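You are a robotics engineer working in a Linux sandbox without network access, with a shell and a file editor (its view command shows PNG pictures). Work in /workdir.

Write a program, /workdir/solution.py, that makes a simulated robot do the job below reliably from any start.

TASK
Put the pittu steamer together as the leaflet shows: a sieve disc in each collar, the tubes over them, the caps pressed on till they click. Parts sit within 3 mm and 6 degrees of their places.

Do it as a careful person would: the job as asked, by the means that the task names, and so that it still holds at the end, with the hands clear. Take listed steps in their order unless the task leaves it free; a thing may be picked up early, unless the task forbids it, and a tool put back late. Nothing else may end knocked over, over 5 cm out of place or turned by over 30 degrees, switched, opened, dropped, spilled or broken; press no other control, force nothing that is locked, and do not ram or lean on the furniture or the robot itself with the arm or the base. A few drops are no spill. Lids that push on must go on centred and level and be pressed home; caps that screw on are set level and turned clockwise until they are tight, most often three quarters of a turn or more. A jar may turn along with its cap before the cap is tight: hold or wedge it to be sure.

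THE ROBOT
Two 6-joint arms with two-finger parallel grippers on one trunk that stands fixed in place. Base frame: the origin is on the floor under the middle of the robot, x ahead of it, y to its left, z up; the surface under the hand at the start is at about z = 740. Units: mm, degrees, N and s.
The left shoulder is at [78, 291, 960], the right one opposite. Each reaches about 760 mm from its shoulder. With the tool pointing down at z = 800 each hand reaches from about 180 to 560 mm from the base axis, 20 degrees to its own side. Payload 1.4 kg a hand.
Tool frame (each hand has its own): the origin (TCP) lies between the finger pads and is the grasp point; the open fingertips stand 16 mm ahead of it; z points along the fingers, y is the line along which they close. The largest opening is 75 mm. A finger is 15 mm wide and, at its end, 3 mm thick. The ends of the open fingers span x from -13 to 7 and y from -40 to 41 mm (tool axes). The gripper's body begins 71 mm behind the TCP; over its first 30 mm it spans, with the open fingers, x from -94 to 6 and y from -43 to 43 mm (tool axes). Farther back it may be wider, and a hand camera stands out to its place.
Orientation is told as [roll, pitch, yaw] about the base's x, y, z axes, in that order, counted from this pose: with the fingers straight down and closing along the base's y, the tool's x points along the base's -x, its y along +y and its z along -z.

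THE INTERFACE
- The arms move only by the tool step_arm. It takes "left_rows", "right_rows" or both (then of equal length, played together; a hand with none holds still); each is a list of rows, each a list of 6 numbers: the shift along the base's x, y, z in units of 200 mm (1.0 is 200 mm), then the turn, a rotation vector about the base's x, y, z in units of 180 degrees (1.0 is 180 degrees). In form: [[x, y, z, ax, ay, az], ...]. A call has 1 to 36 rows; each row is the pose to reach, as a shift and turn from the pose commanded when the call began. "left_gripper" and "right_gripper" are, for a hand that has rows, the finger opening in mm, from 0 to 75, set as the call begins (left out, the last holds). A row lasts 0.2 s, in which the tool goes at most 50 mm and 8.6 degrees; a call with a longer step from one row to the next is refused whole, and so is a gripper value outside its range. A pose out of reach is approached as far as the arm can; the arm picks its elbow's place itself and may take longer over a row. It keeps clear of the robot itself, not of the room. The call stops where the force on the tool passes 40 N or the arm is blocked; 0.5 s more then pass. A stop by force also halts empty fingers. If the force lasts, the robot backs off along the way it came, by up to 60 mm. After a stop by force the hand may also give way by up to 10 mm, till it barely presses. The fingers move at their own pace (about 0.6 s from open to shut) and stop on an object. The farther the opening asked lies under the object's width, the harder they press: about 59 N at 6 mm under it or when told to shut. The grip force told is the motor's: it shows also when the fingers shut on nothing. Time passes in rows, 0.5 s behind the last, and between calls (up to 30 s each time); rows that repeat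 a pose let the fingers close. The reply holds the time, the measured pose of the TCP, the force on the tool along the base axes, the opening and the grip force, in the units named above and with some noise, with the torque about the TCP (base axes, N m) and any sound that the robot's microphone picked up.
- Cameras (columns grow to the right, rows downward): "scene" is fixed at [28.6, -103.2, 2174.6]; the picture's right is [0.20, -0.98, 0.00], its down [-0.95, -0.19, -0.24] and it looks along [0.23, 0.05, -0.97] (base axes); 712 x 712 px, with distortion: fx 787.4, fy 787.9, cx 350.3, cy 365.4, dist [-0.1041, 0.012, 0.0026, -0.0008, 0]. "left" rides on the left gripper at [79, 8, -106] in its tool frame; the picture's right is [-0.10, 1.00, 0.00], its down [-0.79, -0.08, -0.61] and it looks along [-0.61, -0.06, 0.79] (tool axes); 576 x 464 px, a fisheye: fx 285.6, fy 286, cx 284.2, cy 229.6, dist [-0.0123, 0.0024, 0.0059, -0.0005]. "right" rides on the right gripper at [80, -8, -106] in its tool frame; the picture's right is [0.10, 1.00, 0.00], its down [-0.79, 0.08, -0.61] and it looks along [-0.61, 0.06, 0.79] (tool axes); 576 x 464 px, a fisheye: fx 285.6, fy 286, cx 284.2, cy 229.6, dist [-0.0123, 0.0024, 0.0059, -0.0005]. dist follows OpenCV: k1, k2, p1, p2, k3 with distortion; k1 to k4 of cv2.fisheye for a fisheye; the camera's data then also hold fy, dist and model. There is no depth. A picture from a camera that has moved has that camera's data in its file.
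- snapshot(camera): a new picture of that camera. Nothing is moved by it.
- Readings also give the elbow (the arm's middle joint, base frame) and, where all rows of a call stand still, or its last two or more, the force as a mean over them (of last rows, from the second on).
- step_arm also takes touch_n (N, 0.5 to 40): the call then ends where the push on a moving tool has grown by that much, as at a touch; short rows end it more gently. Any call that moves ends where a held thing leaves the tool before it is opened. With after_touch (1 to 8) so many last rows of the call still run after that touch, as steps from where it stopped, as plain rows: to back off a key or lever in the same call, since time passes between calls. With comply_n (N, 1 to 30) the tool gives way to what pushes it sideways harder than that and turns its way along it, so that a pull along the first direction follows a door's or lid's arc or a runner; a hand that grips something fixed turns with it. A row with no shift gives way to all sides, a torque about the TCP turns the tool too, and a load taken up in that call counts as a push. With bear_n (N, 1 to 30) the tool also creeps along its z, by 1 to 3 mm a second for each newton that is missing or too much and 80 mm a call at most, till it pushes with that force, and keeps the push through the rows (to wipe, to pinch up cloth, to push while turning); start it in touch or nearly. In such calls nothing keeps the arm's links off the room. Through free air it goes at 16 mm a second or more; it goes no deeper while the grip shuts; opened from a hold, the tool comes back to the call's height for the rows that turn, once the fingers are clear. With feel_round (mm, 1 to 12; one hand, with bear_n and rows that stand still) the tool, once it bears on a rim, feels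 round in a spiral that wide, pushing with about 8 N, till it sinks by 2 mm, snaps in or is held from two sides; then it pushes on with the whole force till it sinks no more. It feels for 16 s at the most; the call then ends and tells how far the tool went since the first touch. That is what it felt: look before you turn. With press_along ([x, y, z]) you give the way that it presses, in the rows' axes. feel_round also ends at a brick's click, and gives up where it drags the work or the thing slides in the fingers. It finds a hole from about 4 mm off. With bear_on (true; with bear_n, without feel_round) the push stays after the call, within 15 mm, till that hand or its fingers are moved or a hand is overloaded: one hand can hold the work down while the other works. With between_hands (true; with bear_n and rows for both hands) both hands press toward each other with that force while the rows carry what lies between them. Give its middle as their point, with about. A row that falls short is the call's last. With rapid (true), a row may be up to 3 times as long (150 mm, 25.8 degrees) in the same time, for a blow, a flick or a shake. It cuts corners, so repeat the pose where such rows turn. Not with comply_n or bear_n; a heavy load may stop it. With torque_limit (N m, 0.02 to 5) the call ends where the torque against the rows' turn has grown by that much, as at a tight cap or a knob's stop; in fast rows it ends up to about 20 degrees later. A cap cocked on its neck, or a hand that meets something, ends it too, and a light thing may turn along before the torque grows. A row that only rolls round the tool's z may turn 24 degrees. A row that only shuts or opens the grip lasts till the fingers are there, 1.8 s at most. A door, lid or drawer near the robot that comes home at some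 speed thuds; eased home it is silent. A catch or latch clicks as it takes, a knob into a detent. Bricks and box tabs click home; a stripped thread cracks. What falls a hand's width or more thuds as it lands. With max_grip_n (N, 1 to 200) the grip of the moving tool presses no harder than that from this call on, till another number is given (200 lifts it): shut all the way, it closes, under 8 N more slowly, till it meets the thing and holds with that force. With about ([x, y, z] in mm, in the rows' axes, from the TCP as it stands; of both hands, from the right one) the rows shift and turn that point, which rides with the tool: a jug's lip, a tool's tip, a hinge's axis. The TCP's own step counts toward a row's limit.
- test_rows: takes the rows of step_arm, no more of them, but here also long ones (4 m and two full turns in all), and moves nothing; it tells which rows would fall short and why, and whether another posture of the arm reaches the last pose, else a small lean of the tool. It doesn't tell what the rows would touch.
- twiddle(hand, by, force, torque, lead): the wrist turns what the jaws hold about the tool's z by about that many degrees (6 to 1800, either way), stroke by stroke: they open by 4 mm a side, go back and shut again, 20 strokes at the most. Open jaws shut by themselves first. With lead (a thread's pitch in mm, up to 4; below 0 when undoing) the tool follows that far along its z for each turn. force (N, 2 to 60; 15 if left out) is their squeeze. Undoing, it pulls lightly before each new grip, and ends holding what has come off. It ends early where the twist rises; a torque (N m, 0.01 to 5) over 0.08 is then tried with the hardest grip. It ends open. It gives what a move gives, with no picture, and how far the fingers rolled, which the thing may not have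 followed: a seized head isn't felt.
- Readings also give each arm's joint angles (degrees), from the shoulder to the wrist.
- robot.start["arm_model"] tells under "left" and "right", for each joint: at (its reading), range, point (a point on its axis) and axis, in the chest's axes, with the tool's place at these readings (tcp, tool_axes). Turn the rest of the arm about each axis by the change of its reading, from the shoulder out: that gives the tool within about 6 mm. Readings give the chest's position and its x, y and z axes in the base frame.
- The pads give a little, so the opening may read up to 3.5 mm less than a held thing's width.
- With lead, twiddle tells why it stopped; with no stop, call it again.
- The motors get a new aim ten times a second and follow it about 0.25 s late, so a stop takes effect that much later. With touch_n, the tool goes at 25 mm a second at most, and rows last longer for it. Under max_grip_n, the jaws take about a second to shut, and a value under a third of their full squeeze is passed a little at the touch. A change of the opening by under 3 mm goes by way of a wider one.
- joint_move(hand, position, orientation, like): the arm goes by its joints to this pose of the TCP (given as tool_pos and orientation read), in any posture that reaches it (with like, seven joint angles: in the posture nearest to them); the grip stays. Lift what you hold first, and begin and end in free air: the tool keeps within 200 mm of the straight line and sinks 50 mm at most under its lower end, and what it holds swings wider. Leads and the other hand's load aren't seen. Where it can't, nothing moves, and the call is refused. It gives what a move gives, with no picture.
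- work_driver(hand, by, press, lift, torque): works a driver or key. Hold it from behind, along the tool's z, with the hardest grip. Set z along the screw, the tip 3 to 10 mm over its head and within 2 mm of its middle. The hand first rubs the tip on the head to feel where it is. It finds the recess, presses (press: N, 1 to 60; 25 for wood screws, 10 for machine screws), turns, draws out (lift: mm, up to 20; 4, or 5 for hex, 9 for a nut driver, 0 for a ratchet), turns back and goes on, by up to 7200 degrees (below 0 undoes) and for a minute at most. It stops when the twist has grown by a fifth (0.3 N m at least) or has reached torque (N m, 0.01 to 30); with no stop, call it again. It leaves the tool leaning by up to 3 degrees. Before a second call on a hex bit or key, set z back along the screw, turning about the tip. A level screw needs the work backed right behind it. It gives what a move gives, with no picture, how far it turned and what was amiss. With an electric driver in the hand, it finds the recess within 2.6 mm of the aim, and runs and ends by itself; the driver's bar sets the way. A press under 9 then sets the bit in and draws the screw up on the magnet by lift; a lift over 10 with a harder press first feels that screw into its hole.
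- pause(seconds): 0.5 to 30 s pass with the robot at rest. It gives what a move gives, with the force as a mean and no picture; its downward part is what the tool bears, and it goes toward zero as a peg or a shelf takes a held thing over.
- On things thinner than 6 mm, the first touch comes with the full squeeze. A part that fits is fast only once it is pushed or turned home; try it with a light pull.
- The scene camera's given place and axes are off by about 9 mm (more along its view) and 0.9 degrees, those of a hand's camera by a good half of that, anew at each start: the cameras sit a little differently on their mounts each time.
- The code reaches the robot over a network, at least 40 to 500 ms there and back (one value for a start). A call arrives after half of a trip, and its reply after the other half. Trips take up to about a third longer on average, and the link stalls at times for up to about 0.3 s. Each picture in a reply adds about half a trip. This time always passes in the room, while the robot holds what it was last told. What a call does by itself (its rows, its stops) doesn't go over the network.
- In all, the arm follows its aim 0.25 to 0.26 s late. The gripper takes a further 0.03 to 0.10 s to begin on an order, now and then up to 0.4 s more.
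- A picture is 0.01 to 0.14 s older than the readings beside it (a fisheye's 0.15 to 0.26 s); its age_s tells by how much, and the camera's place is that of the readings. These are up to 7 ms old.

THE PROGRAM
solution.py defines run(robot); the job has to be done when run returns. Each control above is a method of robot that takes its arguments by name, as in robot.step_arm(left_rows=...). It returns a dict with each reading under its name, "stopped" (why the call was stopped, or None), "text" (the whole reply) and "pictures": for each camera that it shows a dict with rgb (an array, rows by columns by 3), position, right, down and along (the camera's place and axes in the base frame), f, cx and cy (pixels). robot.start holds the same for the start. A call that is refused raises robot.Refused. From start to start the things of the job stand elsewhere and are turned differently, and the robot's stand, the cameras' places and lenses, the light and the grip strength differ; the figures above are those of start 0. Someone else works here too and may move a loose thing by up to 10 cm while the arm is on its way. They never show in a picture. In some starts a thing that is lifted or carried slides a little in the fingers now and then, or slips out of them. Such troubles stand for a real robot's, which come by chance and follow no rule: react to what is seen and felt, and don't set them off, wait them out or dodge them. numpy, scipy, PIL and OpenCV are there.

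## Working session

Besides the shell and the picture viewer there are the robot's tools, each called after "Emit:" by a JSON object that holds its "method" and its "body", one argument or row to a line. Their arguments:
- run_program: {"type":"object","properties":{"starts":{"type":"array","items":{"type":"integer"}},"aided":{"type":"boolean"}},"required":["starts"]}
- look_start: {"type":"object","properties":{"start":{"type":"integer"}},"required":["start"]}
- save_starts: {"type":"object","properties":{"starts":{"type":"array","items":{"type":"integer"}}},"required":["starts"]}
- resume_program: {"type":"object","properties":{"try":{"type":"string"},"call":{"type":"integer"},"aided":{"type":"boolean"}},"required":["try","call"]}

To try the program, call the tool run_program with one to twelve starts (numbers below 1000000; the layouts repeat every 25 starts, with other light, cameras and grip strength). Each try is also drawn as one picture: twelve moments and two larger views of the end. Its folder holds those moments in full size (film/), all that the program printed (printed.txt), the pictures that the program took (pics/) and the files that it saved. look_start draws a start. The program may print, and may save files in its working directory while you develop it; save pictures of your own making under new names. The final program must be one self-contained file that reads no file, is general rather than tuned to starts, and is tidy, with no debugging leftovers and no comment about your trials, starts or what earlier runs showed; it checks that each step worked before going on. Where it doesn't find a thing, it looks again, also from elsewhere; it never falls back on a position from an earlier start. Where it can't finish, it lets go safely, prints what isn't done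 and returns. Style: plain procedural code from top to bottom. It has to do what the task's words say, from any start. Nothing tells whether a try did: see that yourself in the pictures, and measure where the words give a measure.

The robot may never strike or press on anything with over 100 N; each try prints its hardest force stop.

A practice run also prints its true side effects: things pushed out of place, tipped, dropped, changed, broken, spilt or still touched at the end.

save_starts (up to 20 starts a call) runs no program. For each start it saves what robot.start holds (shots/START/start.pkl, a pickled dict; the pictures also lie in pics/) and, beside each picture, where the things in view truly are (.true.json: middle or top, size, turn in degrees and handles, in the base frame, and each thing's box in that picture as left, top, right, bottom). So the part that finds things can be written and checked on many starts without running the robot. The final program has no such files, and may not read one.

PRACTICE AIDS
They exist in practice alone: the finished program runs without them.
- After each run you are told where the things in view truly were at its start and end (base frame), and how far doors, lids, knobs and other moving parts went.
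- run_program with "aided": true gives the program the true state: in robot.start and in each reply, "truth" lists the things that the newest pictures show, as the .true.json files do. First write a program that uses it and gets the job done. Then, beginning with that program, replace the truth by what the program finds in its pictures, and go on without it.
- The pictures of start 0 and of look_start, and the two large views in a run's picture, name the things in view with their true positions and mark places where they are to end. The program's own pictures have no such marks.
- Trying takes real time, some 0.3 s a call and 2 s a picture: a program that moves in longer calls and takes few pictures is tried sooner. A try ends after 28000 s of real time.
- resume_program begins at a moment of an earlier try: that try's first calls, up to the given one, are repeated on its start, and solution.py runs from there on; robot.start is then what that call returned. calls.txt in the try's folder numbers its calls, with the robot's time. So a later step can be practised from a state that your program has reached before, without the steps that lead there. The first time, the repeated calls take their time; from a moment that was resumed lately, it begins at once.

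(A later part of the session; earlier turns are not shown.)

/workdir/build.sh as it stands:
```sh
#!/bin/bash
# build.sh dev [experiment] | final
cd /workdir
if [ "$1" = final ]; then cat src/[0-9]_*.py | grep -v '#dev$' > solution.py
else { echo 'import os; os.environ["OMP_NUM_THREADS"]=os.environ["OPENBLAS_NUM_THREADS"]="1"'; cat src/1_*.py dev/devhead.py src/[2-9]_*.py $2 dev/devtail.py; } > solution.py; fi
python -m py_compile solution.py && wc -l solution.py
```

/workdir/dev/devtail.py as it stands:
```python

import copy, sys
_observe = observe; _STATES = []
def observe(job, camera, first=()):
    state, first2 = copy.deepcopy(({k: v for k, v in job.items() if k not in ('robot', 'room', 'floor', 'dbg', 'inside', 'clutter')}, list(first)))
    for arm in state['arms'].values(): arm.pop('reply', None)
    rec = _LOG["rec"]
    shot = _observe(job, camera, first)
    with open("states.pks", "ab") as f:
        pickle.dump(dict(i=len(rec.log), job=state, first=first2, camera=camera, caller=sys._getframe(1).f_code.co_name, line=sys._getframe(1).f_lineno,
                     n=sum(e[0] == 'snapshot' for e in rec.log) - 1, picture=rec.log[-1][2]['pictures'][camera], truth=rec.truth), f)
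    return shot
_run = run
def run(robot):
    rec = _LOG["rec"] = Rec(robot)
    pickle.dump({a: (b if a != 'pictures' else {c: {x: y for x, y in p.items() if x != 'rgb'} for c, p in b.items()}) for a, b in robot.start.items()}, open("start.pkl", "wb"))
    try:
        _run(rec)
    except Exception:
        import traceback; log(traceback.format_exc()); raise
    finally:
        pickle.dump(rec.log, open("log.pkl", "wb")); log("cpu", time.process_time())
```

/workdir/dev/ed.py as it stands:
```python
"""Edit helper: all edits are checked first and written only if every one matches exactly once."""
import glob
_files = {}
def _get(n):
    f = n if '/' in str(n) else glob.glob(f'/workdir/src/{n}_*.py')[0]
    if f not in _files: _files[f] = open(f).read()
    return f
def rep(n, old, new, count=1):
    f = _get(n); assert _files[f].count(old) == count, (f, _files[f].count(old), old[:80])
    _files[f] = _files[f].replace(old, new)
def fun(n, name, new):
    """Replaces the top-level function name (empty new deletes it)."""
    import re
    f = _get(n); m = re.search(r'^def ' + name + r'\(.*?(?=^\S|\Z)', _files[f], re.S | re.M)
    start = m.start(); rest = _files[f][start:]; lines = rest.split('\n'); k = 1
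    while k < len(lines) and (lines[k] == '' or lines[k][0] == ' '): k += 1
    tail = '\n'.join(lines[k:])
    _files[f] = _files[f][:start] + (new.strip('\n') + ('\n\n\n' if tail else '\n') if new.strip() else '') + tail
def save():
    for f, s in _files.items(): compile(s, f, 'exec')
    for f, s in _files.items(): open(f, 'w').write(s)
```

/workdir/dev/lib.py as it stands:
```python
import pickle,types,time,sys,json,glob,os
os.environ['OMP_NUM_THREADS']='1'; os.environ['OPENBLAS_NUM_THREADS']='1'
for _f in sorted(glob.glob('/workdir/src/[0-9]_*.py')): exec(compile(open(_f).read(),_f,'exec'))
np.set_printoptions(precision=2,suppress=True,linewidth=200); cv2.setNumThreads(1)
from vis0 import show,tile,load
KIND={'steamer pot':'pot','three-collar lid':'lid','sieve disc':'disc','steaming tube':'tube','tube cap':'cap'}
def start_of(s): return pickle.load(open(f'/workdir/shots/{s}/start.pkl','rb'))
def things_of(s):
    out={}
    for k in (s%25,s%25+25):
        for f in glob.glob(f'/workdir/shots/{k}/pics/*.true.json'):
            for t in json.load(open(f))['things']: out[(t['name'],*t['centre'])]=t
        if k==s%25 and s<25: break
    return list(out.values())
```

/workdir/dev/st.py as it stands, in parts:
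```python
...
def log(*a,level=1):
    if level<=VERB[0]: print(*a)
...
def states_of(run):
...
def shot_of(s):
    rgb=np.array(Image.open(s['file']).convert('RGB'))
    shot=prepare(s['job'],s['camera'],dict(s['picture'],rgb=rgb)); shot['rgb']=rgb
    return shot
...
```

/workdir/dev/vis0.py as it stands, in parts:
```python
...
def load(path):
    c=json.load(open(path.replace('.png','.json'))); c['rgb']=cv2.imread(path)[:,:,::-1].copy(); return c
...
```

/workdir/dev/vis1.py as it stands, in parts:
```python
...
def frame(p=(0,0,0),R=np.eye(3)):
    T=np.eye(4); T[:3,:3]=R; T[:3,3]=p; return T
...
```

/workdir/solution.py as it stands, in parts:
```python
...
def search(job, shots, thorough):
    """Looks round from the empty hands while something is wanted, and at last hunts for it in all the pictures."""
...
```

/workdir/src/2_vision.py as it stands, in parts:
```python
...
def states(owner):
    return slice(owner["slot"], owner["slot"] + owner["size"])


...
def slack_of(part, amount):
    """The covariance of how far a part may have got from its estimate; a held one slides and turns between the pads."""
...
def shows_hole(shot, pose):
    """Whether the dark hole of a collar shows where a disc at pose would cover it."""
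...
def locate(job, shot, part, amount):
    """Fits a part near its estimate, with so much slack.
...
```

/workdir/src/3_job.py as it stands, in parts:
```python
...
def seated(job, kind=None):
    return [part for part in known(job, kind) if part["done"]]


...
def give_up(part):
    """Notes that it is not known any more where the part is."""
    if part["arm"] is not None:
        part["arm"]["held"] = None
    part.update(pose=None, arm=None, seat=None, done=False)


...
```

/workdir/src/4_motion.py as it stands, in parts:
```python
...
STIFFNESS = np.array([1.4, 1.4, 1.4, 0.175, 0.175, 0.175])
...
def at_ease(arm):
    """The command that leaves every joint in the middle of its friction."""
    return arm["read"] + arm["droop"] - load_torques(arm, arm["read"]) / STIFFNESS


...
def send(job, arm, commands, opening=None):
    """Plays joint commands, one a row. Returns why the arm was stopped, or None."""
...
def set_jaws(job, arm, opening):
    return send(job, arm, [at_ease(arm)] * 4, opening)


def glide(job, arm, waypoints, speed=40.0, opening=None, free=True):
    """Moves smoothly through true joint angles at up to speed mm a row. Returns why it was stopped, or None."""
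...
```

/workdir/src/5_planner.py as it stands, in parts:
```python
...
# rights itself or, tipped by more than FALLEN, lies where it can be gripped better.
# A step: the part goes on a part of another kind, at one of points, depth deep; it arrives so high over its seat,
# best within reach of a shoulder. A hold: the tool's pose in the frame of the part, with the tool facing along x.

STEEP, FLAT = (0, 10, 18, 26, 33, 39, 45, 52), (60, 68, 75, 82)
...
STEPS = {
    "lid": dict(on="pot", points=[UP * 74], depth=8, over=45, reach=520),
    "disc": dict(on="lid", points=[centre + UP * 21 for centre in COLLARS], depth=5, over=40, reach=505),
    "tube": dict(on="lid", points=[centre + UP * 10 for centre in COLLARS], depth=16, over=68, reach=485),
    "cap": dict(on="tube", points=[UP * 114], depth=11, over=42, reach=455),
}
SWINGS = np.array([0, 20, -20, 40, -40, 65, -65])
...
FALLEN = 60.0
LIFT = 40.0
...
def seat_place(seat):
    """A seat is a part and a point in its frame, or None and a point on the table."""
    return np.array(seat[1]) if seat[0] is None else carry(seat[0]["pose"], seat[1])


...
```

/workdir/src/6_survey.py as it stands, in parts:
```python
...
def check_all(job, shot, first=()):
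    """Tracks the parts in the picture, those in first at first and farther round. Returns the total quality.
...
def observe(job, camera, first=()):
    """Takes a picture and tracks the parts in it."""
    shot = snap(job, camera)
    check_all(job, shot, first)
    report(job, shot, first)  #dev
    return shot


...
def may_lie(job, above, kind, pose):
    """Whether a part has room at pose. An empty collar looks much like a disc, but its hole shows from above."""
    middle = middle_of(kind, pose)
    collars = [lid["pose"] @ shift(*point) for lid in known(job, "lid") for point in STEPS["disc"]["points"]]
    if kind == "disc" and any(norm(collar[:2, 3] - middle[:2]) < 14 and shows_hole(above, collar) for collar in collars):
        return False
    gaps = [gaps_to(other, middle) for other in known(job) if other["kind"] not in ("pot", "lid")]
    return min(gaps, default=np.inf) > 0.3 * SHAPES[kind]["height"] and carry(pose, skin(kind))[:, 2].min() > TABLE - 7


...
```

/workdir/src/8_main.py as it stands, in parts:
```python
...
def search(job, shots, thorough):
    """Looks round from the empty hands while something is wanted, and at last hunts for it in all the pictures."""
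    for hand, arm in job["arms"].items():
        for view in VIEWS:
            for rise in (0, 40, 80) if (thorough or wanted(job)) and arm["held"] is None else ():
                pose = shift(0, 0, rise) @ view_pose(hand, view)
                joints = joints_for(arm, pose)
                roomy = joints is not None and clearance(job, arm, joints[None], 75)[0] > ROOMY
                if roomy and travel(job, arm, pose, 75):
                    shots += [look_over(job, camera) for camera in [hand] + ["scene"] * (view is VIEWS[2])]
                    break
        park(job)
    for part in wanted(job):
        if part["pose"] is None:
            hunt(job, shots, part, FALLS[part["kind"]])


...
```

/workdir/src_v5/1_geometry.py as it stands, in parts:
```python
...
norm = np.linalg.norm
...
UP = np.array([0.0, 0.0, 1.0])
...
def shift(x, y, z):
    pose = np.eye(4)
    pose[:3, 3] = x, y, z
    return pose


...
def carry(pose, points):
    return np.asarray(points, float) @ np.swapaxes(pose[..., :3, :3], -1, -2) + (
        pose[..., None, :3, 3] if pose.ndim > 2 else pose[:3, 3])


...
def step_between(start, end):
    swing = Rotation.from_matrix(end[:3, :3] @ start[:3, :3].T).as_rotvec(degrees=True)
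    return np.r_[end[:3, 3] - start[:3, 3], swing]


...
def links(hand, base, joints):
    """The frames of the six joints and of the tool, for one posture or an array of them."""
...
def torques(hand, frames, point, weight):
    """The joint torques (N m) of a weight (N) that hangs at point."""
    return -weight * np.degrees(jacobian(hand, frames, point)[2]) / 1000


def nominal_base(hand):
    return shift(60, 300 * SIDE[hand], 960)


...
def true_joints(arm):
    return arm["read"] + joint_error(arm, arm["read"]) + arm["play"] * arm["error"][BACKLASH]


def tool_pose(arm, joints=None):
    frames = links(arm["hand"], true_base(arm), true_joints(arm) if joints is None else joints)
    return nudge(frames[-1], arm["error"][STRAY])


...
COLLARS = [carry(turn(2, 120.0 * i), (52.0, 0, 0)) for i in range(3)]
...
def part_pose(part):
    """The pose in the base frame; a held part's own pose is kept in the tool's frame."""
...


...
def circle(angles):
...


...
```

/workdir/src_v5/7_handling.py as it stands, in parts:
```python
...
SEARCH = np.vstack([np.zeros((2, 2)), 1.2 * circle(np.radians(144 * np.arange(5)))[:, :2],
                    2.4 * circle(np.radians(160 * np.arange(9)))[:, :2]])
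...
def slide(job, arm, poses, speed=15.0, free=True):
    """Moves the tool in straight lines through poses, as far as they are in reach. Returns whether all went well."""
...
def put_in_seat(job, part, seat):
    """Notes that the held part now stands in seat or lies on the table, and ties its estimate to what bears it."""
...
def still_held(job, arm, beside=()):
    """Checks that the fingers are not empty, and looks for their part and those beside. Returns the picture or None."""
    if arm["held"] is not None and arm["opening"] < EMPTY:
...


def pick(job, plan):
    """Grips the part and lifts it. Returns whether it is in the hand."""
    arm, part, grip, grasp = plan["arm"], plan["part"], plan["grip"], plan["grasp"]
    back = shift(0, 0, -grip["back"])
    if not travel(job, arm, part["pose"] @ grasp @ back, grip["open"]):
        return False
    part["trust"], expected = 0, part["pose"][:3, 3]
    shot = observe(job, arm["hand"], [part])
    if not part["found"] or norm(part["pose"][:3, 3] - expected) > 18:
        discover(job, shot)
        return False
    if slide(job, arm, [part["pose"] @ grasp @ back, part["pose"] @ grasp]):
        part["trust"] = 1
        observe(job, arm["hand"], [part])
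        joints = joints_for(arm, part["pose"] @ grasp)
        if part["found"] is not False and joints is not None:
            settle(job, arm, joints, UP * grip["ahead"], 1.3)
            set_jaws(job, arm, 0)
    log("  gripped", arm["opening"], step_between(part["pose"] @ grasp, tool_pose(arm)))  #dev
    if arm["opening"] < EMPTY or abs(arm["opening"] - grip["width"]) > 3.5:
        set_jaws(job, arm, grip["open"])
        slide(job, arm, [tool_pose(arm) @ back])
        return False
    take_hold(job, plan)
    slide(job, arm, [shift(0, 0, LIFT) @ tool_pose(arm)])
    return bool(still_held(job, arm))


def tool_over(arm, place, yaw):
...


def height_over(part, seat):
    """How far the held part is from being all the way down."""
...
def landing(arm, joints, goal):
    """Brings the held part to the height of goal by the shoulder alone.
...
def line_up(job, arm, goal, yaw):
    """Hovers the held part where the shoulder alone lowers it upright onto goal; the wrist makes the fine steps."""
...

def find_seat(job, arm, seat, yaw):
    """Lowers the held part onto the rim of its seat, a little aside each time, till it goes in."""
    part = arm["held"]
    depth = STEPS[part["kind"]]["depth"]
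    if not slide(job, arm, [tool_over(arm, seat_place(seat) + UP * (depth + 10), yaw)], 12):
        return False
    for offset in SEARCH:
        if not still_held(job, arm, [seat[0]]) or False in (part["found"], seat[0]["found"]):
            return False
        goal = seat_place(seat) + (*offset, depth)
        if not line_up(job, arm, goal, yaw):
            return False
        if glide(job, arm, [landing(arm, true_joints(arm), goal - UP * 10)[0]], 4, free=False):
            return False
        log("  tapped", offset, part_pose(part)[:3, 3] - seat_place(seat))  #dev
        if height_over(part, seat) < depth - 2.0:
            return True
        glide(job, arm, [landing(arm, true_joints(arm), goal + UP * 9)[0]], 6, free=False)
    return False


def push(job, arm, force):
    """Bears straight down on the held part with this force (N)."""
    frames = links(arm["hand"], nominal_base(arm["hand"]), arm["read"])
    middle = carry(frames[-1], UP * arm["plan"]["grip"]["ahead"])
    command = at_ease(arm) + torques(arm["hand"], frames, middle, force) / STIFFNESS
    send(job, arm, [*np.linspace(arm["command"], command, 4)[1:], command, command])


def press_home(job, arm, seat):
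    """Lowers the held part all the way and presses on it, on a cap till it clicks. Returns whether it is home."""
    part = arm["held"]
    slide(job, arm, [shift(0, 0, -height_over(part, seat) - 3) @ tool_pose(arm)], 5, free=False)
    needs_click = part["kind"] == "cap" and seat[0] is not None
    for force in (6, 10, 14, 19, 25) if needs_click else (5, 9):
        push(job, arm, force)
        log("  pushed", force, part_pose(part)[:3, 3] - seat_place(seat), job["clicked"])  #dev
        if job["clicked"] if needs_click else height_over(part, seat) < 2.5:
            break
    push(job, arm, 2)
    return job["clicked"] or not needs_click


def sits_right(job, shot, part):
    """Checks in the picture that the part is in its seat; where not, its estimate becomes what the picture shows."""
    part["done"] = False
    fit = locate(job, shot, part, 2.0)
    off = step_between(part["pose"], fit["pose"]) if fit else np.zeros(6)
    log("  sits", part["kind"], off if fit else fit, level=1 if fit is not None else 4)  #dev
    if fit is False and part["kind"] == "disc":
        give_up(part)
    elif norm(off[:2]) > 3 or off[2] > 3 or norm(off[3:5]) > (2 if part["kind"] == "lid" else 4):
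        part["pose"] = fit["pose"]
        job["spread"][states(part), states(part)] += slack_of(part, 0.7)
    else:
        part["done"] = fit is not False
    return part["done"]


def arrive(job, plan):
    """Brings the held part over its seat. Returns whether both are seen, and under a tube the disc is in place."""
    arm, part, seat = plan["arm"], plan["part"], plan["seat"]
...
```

```bash
cd /workdir/dev; python - <<'EOF'
from ed import *
fun(7, 'sits_right', '''
def sits_right(job, shot, part):
    """Checks in the picture that the part is in its seat; where not, its estimate becomes what the picture shows."""
    part["done"] = False
    fit = locate(job, shot, part, 2.0)
    log("  sits", part["kind"], step_between(part["pose"], fit["pose"]) if fit else fit, level=1 if fit is not None else 4)  #dev
    if fit:
        off = step_between(part["pose"], fit["pose"])
        off = np.maximum(abs(off) - 1.5 * np.sqrt(np.diag(fit["noise"])), 0) * np.sign(off)
        if norm(off[:2]) > 2.5 or off[2] > 2.2 or norm(off[3:5]) > STEPS[part["kind"]]["askew"]:
            part["pose"] = fit["pose"]
            job["spread"][states(part), states(part)] += slack_of(part, 0.7)
            return False
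    if fit is False and part["kind"] == "disc":
        give_up(part)
    part["done"] = fit is not False
    return part["done"]
''')
rep(5, '''    "lid": dict(on="pot", points=[UP * 74], depth=8, over=45, reach=520),
    "disc": dict(on="lid", points=[centre + UP * 21 for centre in COLLARS], depth=5, over=40, reach=505),
    "tube": dict(on="lid", points=[centre + UP * 10 for centre in COLLARS], depth=16, over=68, reach=485),
    "cap": dict(on="tube", points=[UP * 114], depth=11, over=42, reach=455),
''', '''    "lid": dict(on="pot", points=[UP * 74], depth=8, askew=0.5, over=45, reach=520),
    "disc": dict(on="lid", points=[centre + UP * 21 for centre in COLLARS], depth=5, askew=2.8, over=40, reach=505),
    "tube": dict(on="lid", points=[centre + UP * 10 for centre in COLLARS], depth=16, askew=2.8, over=68, reach=485),
    "cap": dict(on="tube", points=[UP * 114], depth=11, askew=2.8, over=42, reach=455),
''')
rep(5, '''# A step: the part goes on a part of another kind, at one of points, depth deep; it arrives so high over its seat,
# best within reach of a shoulder. A hold: the tool's pose in the frame of the part, with the tool facing along x.
''', '''# A step: the part goes on a part of another kind, at one of points, depth deep and no more than so far askew;
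# it arrives so high over its seat, best within reach of a shoulder.
# A hold: the tool's pose in the frame of the part, with the tool facing along x.
''')
# pressing goes into the search for the seat
src = open('/workdir/src/7_handling.py').read()
a = src.index('def push('); b = src.index('def sits_right(')
rep(7, src[a:b], '')
fun(7, 'find_seat', '''
def push(job, arm, force):
    """Bears straight down on the held part with this force (N)."""
    frames = links(arm["hand"], nominal_base(arm["hand"]), arm["read"])
    middle = carry(frames[-1], UP * arm["plan"]["grip"]["ahead"])
    command = at_ease(arm) + torques(arm["hand"], frames, middle, force) / STIFFNESS
    send(job, arm, [*np.linspace(arm["command"], command, 4)[1:], command, command])


def press_home(job, arm, seat):
    """Lowers the held part all the way and presses on it, on a cap till it clicks. Returns whether it is home."""
    part = arm["held"]
    slide(job, arm, [shift(0, 0, -height_over(part, seat) - 3) @ tool_pose(arm)], 5, free=False)
    needs_click = part["kind"] == "cap" and seat[0] is not None
    for force in (6, 10, 14, 19, 25) if needs_click else (5, 9):
        push(job, arm, force)
        log("  pushed", force, part_pose(part)[:3, 3] - seat_place(seat), job["clicked"])  #dev
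        home = job["clicked"] if needs_click else height_over(part, seat) < 2.6
        if home:
            break
    push(job, arm, 2)
    return home


def find_seat(job, arm, seat, yaw):
    """Lowers the held part onto the rim of its seat, a little aside each time, till it goes in and all the way home."""
    part = arm["held"]
    depth = STEPS[part["kind"]]["depth"]
    if not slide(job, arm, [tool_over(arm, seat_place(seat) + UP * (depth + 10), yaw)], 12):
        return False
    for offset in SEARCH:
        if not still_held(job, arm, [seat[0]]) or False in (part["found"], seat[0]["found"]):
            return False
        goal = seat_place(seat) + (*offset, depth)
        if not line_up(job, arm, goal, yaw):
            return False
        if glide(job, arm, [landing(arm, true_joints(arm), goal - UP * 10)[0]], 4, free=False):
            return False
        log("  tapped", offset, part_pose(part)[:3, 3] - seat_place(seat))  #dev
        if height_over(part, seat) > depth - 2.0:
            glide(job, arm, [landing(arm, true_joints(arm), goal + UP * 9)[0]], 6, free=False)
        elif press_home(job, arm, seat):
            return True
        else:
            slide(job, arm, [shift(0, 0, depth + 9 - height_over(part, seat)) @ tool_pose(arm)], 6, free=False)
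    return False
''')
fun(7, 'place', '''
def set_down(job, plan):
    """Takes the held part from over its seat to where it is let go. Returns whether it got there."""
    arm, seat, tipped = plan["arm"], plan["seat"], 0 < plan["tip"] < FALLEN
    if seat[0] is not None:
        return find_seat(job, arm, seat, plan["yaw"])
    slide(job, arm, [tool_over(arm, seat_place(seat) + UP * (0 if tipped else 8), plan["yaw"])], 12)
    if not tipped:
        press_home(job, arm, seat)
    return True


def place(job, plan):
    """Sets the held part in its seat and lets go. Returns whether it sits there."""
    arm, part, seat = plan["arm"], plan["part"], plan["seat"]
    parent, job["clicked"] = seat[0], False
    if not arrive(job, plan):
        return False
    if not set_down(job, plan):
        slide(job, arm, [shift(0, 0, LIFT) @ tool_pose(arm)])
        still_held(job, arm)
        return False
    put_in_seat(job, part, seat)
    set_jaws(job, arm, plan["grip"]["open"])
    slide(job, arm, [tool_pose(arm) @ shift(0, 0, -plan["grip"]["back"])])
    part["moves"] += 1
    shot = observe(job, arm["hand"], [parent or part])
    if parent is None:
        return part["found"] is not False
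    return job["clicked"] or part["moves"] > 6 or sits_right(job, shot, part)
''')
rep(7, '''        if part["found"] is not False and joints is not None:''', '''        if (part["found"] is not False or "tips" in grip) and joints is not None:''')
save()
EOF
cat > k3.py <<'EOF'
# replay of the check after letting go
from st import *
for run in sys.argv[1:]:
    for s in states_of(run):
        if s['caller']!='place': continue
        job=s['job']; c=[p for p in seated(job) if p['seat'][0] is s['first'][0] and p['kind']!='cap']
        if not c: continue
        tool=tool_pose(job['arms'][s['camera']])[:3,3]
        kind=[k for k in ('tube','disc','lid') if any(p['kind']==k for p in c)][0]
        part=min((p for p in c if p['kind']==kind),key=lambda p:norm((tool_pose(job['arms'][s['camera']])[:3,3]+55*tool_pose(job['arms'][s['camera']])[:3,2]-p['pose'][:3,3])[:2]))
        shot=shot_of(s); check_all(job,shot,s['first'])
        part['done']=False; fit=locate(job,shot,part,2.0); part['done']=True
        if not fit: print(run,s['i'],kind,fit); continue
        off=step_between(part['pose'],fit['pose']); sd=np.sqrt(np.diag(fit['noise'])); ex=np.maximum(abs(off)-1.5*sd,0)*np.sign(off)
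        print(run,s['i'],kind,'%.1f %.1f %.2f'%(norm(ex[:2]),ex[2],norm(ex[3:5])),off[:5],sd[:5])
EOF
python k3.py 022_start50{0,1,2,3,4,5,6,7,8,9} > /tmp/a.txt & python k3.py 023_start60{0,1,2,3,4,5,6,7,8,9} > /tmp/b.txt; wait; cat /tmp/a.txt /tmp/b.txt > /tmp/c.txt; for k in lid disc tube; do echo $k $(grep -c " $k " /tmp/c.txt); for c in 4 5 6; do grep " $k " /tmp/c.txt | sort -g -r -k$c | head -3; done; done; grep -cE "None|False" /tmp/c.txt
```

```text
lid 20
022_start506 127 lid 0.2 1.4 0.96 [-0.97  0.69  2.49  1.32  0.48] [0.48 0.46 0.72 0.25 0.23]
023_start609 87 lid 0.0 -0.0 0.00 [ 0.26 -0.18 -0.1  -0.1  -0.18] [0.61 0.37 0.6  0.22 0.22]
023_start608 72 lid 0.0 -0.0 0.00 [ 0.22 -0.02 -0.14 -0.11 -0.22] [0.54 0.32 0.66 0.23 0.22]
022_start506 127 lid 0.2 1.4 0.96 [-0.97  0.69  2.49  1.32  0.48] [0.48 0.46 0.72 0.25 0.23]
023_start609 87 lid 0.0 -0.0 0.00 [ 0.26 -0.18 -0.1  -0.1  -0.18] [0.61 0.37 0.6  0.22 0.22]
023_start608 72 lid 0.0 -0.0 0.00 [ 0.22 -0.02 -0.14 -0.11 -0.22] [0.54 0.32 0.66 0.23 0.22]
022_start506 127 lid 0.2 1.4 0.96 [-0.97  0.69  2.49  1.32  0.48] [0.48 0.46 0.72 0.25 0.23]
023_start609 87 lid 0.0 -0.0 0.00 [ 0.26 -0.18 -0.1  -0.1  -0.18] [0.61 0.37 0.6  0.22 0.22]
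023_start608 72 lid 0.0 -0.0 0.00 [ 0.22 -0.02 -0.14 -0.11 -0.22] [0.54 0.32 0.66 0.23 0.22]
disc 59
023_start601 145 disc 0.8 0.2 0.00 [-1.09  1.75  1.64  0.09  0.63] [0.6  0.63 0.95 0.63 0.64]
023_start605 144 disc 0.6 1.1 0.86 [-1.48  1.91  2.11  1.17  0.98] [0.71 0.95 0.68 0.32 0.31]
022_start503 130 disc 0.5 0.3 0.00 [-1.33  1.37  1.78  0.45  0.28] [0.77 0.58 0.97 0.58 0.64]
023_start605 144 disc 0.6 1.1 0.86 [-1.48  1.91  2.11  1.17  0.98] [0.71 0.95 0.68 0.32 0.31]
022_start505 167 disc 0.0 0.9 0.63 [-0.78  1.16  1.81  1.    0.85] [0.69 0.88 0.63 0.32 0.33]
023_start603 91 disc 0.1 0.7 0.09 [-1.24 -0.54  2.15 -0.97  0.25] [0.73 0.63 0.98 0.59 0.59]
022_start506 166 disc 0.0 0.3 1.19 [-0.39  0.66  1.77  2.04  1.17] [0.51 0.69 0.96 0.58 0.6 ]
023_start605 144 disc 0.6 1.1 0.86 [-1.48  1.91  2.11  1.17  0.98] [0.71 0.95 0.68 0.32 0.31]
022_start505 167 disc 0.0 0.9 0.63 [-0.78  1.16  1.81  1.    0.85] [0.69 0.88 0.63 0.32 0.33]
tube 58
023_start609 260 tube 0.0 0.0 0.00 [-0.06 -0.05  1.09  0.35 -0.32] [0.71 0.78 0.94 4.02 3.71]
023_start609 213 tube 0.0 -0.0 0.00 [ 0.34  0.1  -0.37 -0.   -0.04] [0.93 0.62 0.81 0.57 1.99]
023_start609 190 tube 0.0 0.0 0.00 [-0.02  0.05  1.68  0.36 -0.57] [0.82 0.59 1.15 8.52 3.84]
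023_start608 176 tube 0.0 1.2 0.00 [-0.29 -0.27  3.23  0.39 -0.55] [0.73 0.64 1.33 6.14 4.98]
023_start600 204 tube 0.0 0.2 0.00 [ 0.08 -0.37  1.88  0.65 -0.32] [0.51 0.93 1.1  5.36 8.96]
023_start609 260 tube 0.0 0.0 0.00 [-0.06 -0.05  1.09  0.35 -0.32] [0.71 0.78 0.94 4.02 3.71]
023_start609 260 tube 0.0 0.0 0.00 [-0.06 -0.05  1.09  0.35 -0.32] [0.71 0.78 0.94 4.02 3.71]
023_start609 213 tube 0.0 -0.0 0.00 [ 0.34  0.1  -0.37 -0.   -0.04] [0.93 0.62 0.81 0.57 1.99]
023_start609 190 tube 0.0 0.0 0.00 [-0.02  0.05  1.68  0.36 -0.57] [0.82 0.59 1.15 8.52 3.84]
0
```

```bash
cd /workdir/dev; python - <<'EOF'
from ed import *
rep(7, 'height_over(part, seat) < 2.6', 'height_over(part, seat) < 2.8')
rep(5, 'askew=0.5', 'askew=0.4')
save()
EOF
cd ..; python - <<'EOF'
import pickle,glob,collections
Z={'three-collar lid':827,'sieve disc':846,'steaming tube':887,'tube cap':953}
for f in sorted(glob.glob('/workdir/runs/0[12][0128]_*/log.pkl')):
    if f.split('/')[-2][:3] in('010','011','012'): continue
    L=pickle.load(open(f,'rb')); odd=[]
    T=[r['truth'] for n,k,r in L[-40:] if n=='snapshot' and k['camera']=='scene' and r.get('truth')]
    for t in (T[-1] if T else []):
        if t['name'] in Z and (abs(t['centre'][2]-Z[t['name']])>0.6 or t.get('tilt',0)>0): odd.append((t['name'],t['centre'],t.get('tilt')))
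    # discs as last seen in any picture while in a collar
    last={}
    for i,(n,k,r) in enumerate(L):
        for t in r.get('truth') or []:
            if t['name']=='sieve disc' and 840<t['centre'][2]<853: last[(round(t['centre'][0]/30),round(t['centre'][1]/30))]=(i,t['centre'],t['tilt'])
    odd+=[v for v in last.values() if v[2]>0 or v[1][2]!=846]
    if odd: print(f.split('/')[-2],odd)
EOF
```

```text
018_start224 [('sieve disc', [352.0, 356.0, 751.0], 0), ('steaming tube', [505.0, -422.0, 802.0], 0), ('steaming tube', [731.0, -357.0, 802.0], 0), ('steaming tube', [584.0, -324.0, 802.0], 0), ('tube cap', [440.0, -337.0, 755.0], 0), ('tube cap', [498.0, -226.0, 755.0], 0), ('tube cap', [366.0, -132.0, 755.0], 0)]
020_start307 [(146, [524.0, -57.0, 847.0], 0)]
020_start316 [('steaming tube', [349.0, -409.0, 802.0], 0), ('steaming tube', [535.0, -534.0, 802.0], 0), ('sieve disc', [448.0, -329.0, 751.0], 0), ('steaming tube', [307.0, -136.0, 802.0], 0), ('tube cap', [512.0, -249.0, 755.0], 0), ('tube cap', [391.0, -250.0, 755.0], 0), ('tube cap', [258.0, -462.0, 755.0], 0)]
021_start103 [(133, [363.0, 16.0, 847.0], 0)]
021_start423 [(82, [495.0, 15.0, 847.0], 0)]
022_start502 [('steaming tube', [1033.0, -144.0, 773.0], 91), ('tube cap', [322.0, 92.0, 755.0], 0), ('tube cap', [445.0, -155.0, 755.0], 0), ('tube cap', [316.0, -205.0, 755.0], 0)]
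022_start506 [('steaming tube', [649.0, -213.0, 802.0], 0), ('steaming tube', [608.0, -400.0, 802.0], 0), ('sieve disc', [491.0, 54.0, 751.0], 128), ('steaming tube', [507.0, -198.0, 802.0], 0), ('tube cap', [385.0, -357.0, 755.0], 0), ('tube cap', [399.0, -252.0, 755.0], 0), ('tube cap', [521.0, -376.0, 755.0], 0)]
022_start511 [('sieve disc', [372.0, 98.0, 751.0], 0), ('steaming tube', [376.0, 99.0, 802.0], 0), ('steaming tube', [497.0, -210.0, 802.0], 0), ('steaming tube', [491.0, -329.0, 802.0], 0), ('tube cap', [669.0, -133.0, 755.0], 0), ('tube cap', [707.0, -235.0, 755.0], 0), ('tube cap', [384.0, -370.0, 755.0], 0)]
```

```bash
cd /workdir; ./build.sh final; cat > tools/lint.py <<'EOF'
import ast,re,collections,builtins
src=open('/workdir/solution.py').read(); tree=ast.parse(src)
loads=collections.Counter(n.id for n in ast.walk(tree) if isinstance(n,ast.Name) and isinstance(n.ctx,ast.Load))
top=set()
for n in tree.body:
    names=[n.name] if isinstance(n,ast.FunctionDef) else [x.id for t in getattr(n,'targets',[]) for x in ast.walk(t) if isinstance(x,ast.Name)] + [(a.asname or a.name) for a in getattr(n,'names',[])]
    for x in names:
        if x in top: print('twice',x)
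        top.add(x)
        if not loads[x] and x!='run': print('unused top',x)
for f in tree.body:
    if isinstance(f,ast.FunctionDef):
        st={n.id for n in ast.walk(f) if isinstance(n,ast.Name) and isinstance(n.ctx,ast.Store)}|{a.arg for n in ast.walk(f) if isinstance(n,ast.arguments) for a in n.args}|{n.name for n in ast.walk(f) if isinstance(n,(ast.FunctionDef,ast.ExceptHandler)) and n is not f and n.name}
        ld={n.id for n in ast.walk(f) if isinstance(n,ast.Name) and isinstance(n.ctx,ast.Load)}
        if st-ld-{'_'}: print(f.name,'unused',st-ld-{'_'})
        if ld-st-top-set(dir(builtins)): print(f.name,'UNDEFINED',ld-st-top-set(dir(builtins)))
        if st&top: print(f.name,'shadows',st&top)
keys=collections.Counter(re.findall(r'\["(\w+)"\]',src)); kw=set(re.findall(r'\b(\w+)=(?!=)',src))
print('keys used once',[k for k,v in keys.items() if v==1])
for i,l in enumerate(src.split('\n'),1):
    if len(l)>120 or re.search(r'#dev|\blog\(|TODO|\s$',l): print(i,len(l),l[:60])
print('no docstring:',[f.name for f in tree.body if isinstance(f,ast.FunctionDef) and not ast.get_docstring(f)])
EOF
python tools/lint.py
```

```text
1979 solution.py
on_wood shadows {'place'}
glide shadows {'push'}
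settle shadows {'wanted'}
free_seats shadows {'place'}
plan_aside shadows {'place'}
discover shadows {'place'}
candidates_for shadows {'place'}
follow_steamer shadows {'place'}
tool_over shadows {'place'}
keys used once ['collar', 'wall', 'rings', 'sides', 'tints', 'model', 'fy', 'position', 'rgb', 'expected', 'slack', 'effect', 'tube', 'cap', 'ignored', 'over', 'on', 'reach', 'width', 'depth', 'askew']
432 102     redness = np.log(cv2.GaussianBlur(red + 4, (0, 0), 0.9) 
1510 121     if kind == "disc" and any(norm(collar[:2, 3] - middle[:2
no docstring: ['shift', 'carry', 'nudge', 'step_between', 'tilt_of', 'yaw_of', 'disc_grid', 'nominal_base', 'true_base', 'load_torques', 'true_joints', 'tool_pose', 'bearing_of', 'along', 'pieces', 'circle', 'placed', 'middle_of', 'pixels', 'read_camera', 'camera_pose', 'states', 'camera_effect', 'part_effect', 'blockers_of', 'cell_places', 'known', 'seated', 'loose', 'missing', 'read_pose', 'motor_pose', 'friction_at', 'set_jaws', 'gaps_to', 'present_hold', 'height_of_arrival', 'cheapest', 'shoulder_near', 'view_pose', 'snap', 'tool_over', 'park', 'run']
```

```bash
cd /workdir/dev; python - <<'EOF'
from ed import *
import re, ed
def sub(n, pat, new):
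    f = ed._get(n); ed._files[f], k = re.subn(pat, new, ed._files[f]); print(n, pat, k)
sub(7, r'\bdef place\(', 'def deliver(')
sub(8, r'\bplace\(job', 'deliver(job')
sub(7, r'\bpush\(job', 'bear_down(job')
sub(8, r'\bwanted\(job', 'sought(job')
rep(8, 'while something is wanted', 'while something is sought')
rep(6, '''    if kind == "disc" and any(norm(collar[:2, 3] - middle[:2]) < 14 and shows_hole(above, collar) for collar in collars):
''', '''    if kind == "disc" and any(norm(at[:2, 3] - middle[:2]) < 14 and shows_hole(above, at) for at in collars):
''')
DOC = {
 1: dict(carry="Points given in the pose's frame, in the outer frame.",
         nudge="The pose after a step.",
         disc_grid="A square grid of points that fills a circle.",
         load_torques="The joint torques of the part in the hand.",
         true_joints="The links' angles, as estimated from the motors' readings.",
         tool_pose="Where the tool truly is, now or at these true joint angles.",
         bearing_of="The direction of a point as seen from the hand's shoulder.",
         along="A row of balls (x, y, z, radius).",
         pieces="The round shapes that make up a part, with their places in it.",
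         placed="Marks taken from a part's frame into the base frame."),
 2: dict(states="The filter's states that belong to an arm, a part or the scene camera.",
         camera_effect="The step about point by which the camera is off, for each state of the filter.",
         part_effect="The step by which the part is off, for each state of the filter.",
         cell_places="The x and y of each cell of the table's map."),
 4: dict(motor_pose="The tool pose as the robot reckons it from these joint angles.",
         friction_at="How far each joint's command must lead it at this posture."),
 5: dict(gaps_to="The distance from each point to the part.",
         present_hold="The hold in which the part lies in the hand now."),
 6: dict(snap="Takes a picture; with fingers_too, the camera's mount is calibrated by it first."),
 7: dict(tool_over="The tool pose that has the held part over this place, as it is to be let go."),
 8: dict(park="Draws the arms back, out of the scene camera's view of the table."),
}
for n, docs in DOC.items():
    for name, text in docs.items():
        f = ed._get(n); ed._files[f], k = re.subn(r'^(def %s\(.*\):\n)' % name, lambda m: m.group(1) + '    """%s"""\n' % text, ed._files[f], flags=re.M); assert k == 1, name
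save()
EOF
cd ..; ./build.sh final; python tools/lint.py; grep -n "place(\|push(\|wanted(" dev/dev*.py dev/t16.py dev/x7.py | head; cd dev; (time python t16.py 25 75) 2>&1 | tail -12
```

```text
7 \bdef place\( 1
8 \bplace\(job 2
7 \bpush\(job 3
8 \bwanted\(job 3
2000 solution.py
keys used once ['collar', 'wall', 'rings', 'sides', 'tints', 'model', 'fy', 'position', 'rgb', 'expected', 'slack', 'effect', 'tube', 'cap', 'ignored', 'over', 'on', 'reach', 'width', 'depth', 'askew']
442 102     redness = np.log(cv2.GaussianBlur(red + 4, (0, 0), 0.9) 
no docstring: ['shift', 'step_between', 'tilt_of', 'yaw_of', 'nominal_base', 'true_base', 'circle', 'middle_of', 'pixels', 'read_camera', 'camera_pose', 'blockers_of', 'known', 'seated', 'loose', 'missing', 'read_pose', 'set_jaws', 'height_of_arrival', 'cheapest', 'shoulder_near', 'view_pose', 'run']
dev/devhead.py:63:    log("PLAN", p["part"]["kind"], part_pose(p["part"])[:2, 3].round(), "->", seat_place(p["seat"]).round(), p["arm"]["hand"], "lean", p["lean"], "yaw", round(p["yaw"]), "cost", round(p["cost"]), round(p["strain"]))
dev/t16.py:43:        part=p['part']; place=seat_place(p['seat'])
67: pot [489. -82.] n=11 | pot>398,-70 r18 1+1 | lid l18 5+1 | disc l18 10+2 | disc l26 8+5 J60 | MOVED | disc l18 6+1 | MOVED | tube r18 6+1 | tube l39 17+6 | MOVED | tube r39 16+8 | cap r18 2+1 | cap r18 1+3 | cap r18 1+1 N=11 17s
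68: pot [625. -85.] n=11 | disc>490,350 l18 9+6 | pot>438,50 r33 8+18 | lid l33 14+4 | disc l18 6+1 | disc l18 6+1 | MOVED | MOVED | disc r18 6+1 | tube r39 16+7 | tube r33 15+8 | tube>490,-290 r68 30+20 | tube r26 11+11 | cap l26 10+2 | cap r26 4+4 | cap r39 16+6 N=13 18s
69: pot [ 553. -152.] n=11 | MOVED | disc>430,-430 r18 13+6 | pot>430,-102 r26 2+15 | lid l26 6+4 | disc r18 6+1 | disc l18 11+1 | MOVED | disc r18 6+1 | MOVED | tube r18 7+1 | tube r33 16+13 | tube r45 25+35 | cap r26 2+2 | cap r18 1+1 | cap r33 10+4 N=12 15s
70: pot [597.  69.] n=11 | disc>470,190 l18 23+6 | pot>446,-38 l26 8+2 | lid l26 4+2 | MOVED | MOVED | disc l26 12+2 | disc l33 10+4 | MOVED | disc l39 25+6 | tube r26 11+7 | tube r33 15+9 | tube r39 16+15 | cap r33 4+6 | cap r26 2+2 | cap r26 3+2 N=12 14s
71: pot [555.  62.] n=11 | disc>490,-350 r18 8+6 | pot>398,2 l26 4+2 | lid l18 3+1 | MOVED | disc l18 6+1 | MOVED | disc l18 6+1 | disc r0 30+8 | tube r26 11+3 | tube r26 13+8 | tube>490,290 r75 31+21 J51 | MOVED | tube l26 11+13 | cap l26 2+2 | cap r18 1+1 | cap r18 2+1 N=13 15s
72: pot [571. -41.] n=11 | disc>470,-430 r18 14+6 | pot>462,-46 r26 5+15 | lid l26 5+2 | disc r26 8+2 | disc l26 8+2 | disc l39 19+6 | tube r26 11+6 | MOVED | tube r26 11+12 | tube>470,-430 r82 37+25 | MOVED | MOVED | tube r33 15+9 | cap r33 4+5 | cap r18 7+1 | cap r39 9+6 N=13 15s
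73: pot [515.  66.] n=11 | pot>454,2 l18 2+14 | lid l18 3+2 | disc r26 8+2 | disc l18 9+1 | disc l18 25+1 | MOVED | tube r33 21+5 | tube r26 19+15 | tube r39 16+9 | MOVED | cap r33 7+5 | cap r39 6+6 | cap r39 12+6 N=11 13s
74: pot [576. -57.] n=11 | disc>470,430 l18 9+6 | pot>398,10 r26 6+7 | MOVED | lid l18 5+1 | MOVED | disc l18 6+1 | disc l18 6+1 | disc l26 12+2 | tube r26 11+2 | tube r26 11+16 | MOVED | tube>530,-330 r68 24+15 | tube r39 16+7 | cap r26 3+4 | cap r33 4+4 | cap r33 10+4 N=13 13s

real	7m28.565s
user	14m21.989s
sys	0m1.876s
```

```bash
cd /workdir; grep -n "STUCK\|none\|NO_PLAN" dev/t16.py; ./build.sh dev && cp solution.py versions/v024.py
```

```text
40:            if p is not NO_PLAN: break
42:        if p['cost']==np.inf: out.append('STUCK '+kind+str([(q['pose'][:2,3].round(),[(w['arm']['hand'][0],w['lean'],round(w['cost'],0) if w['cost']<1e9 else None) for w in ways_to_grip(job,q)[:4]]) for q in loose(job,kind)])); pickle.dump({k:v for k,v in job.items() if k!='robot'},open(f'/tmp/stuck{seed}.pkl','wb')); break
2115 solution.py
```

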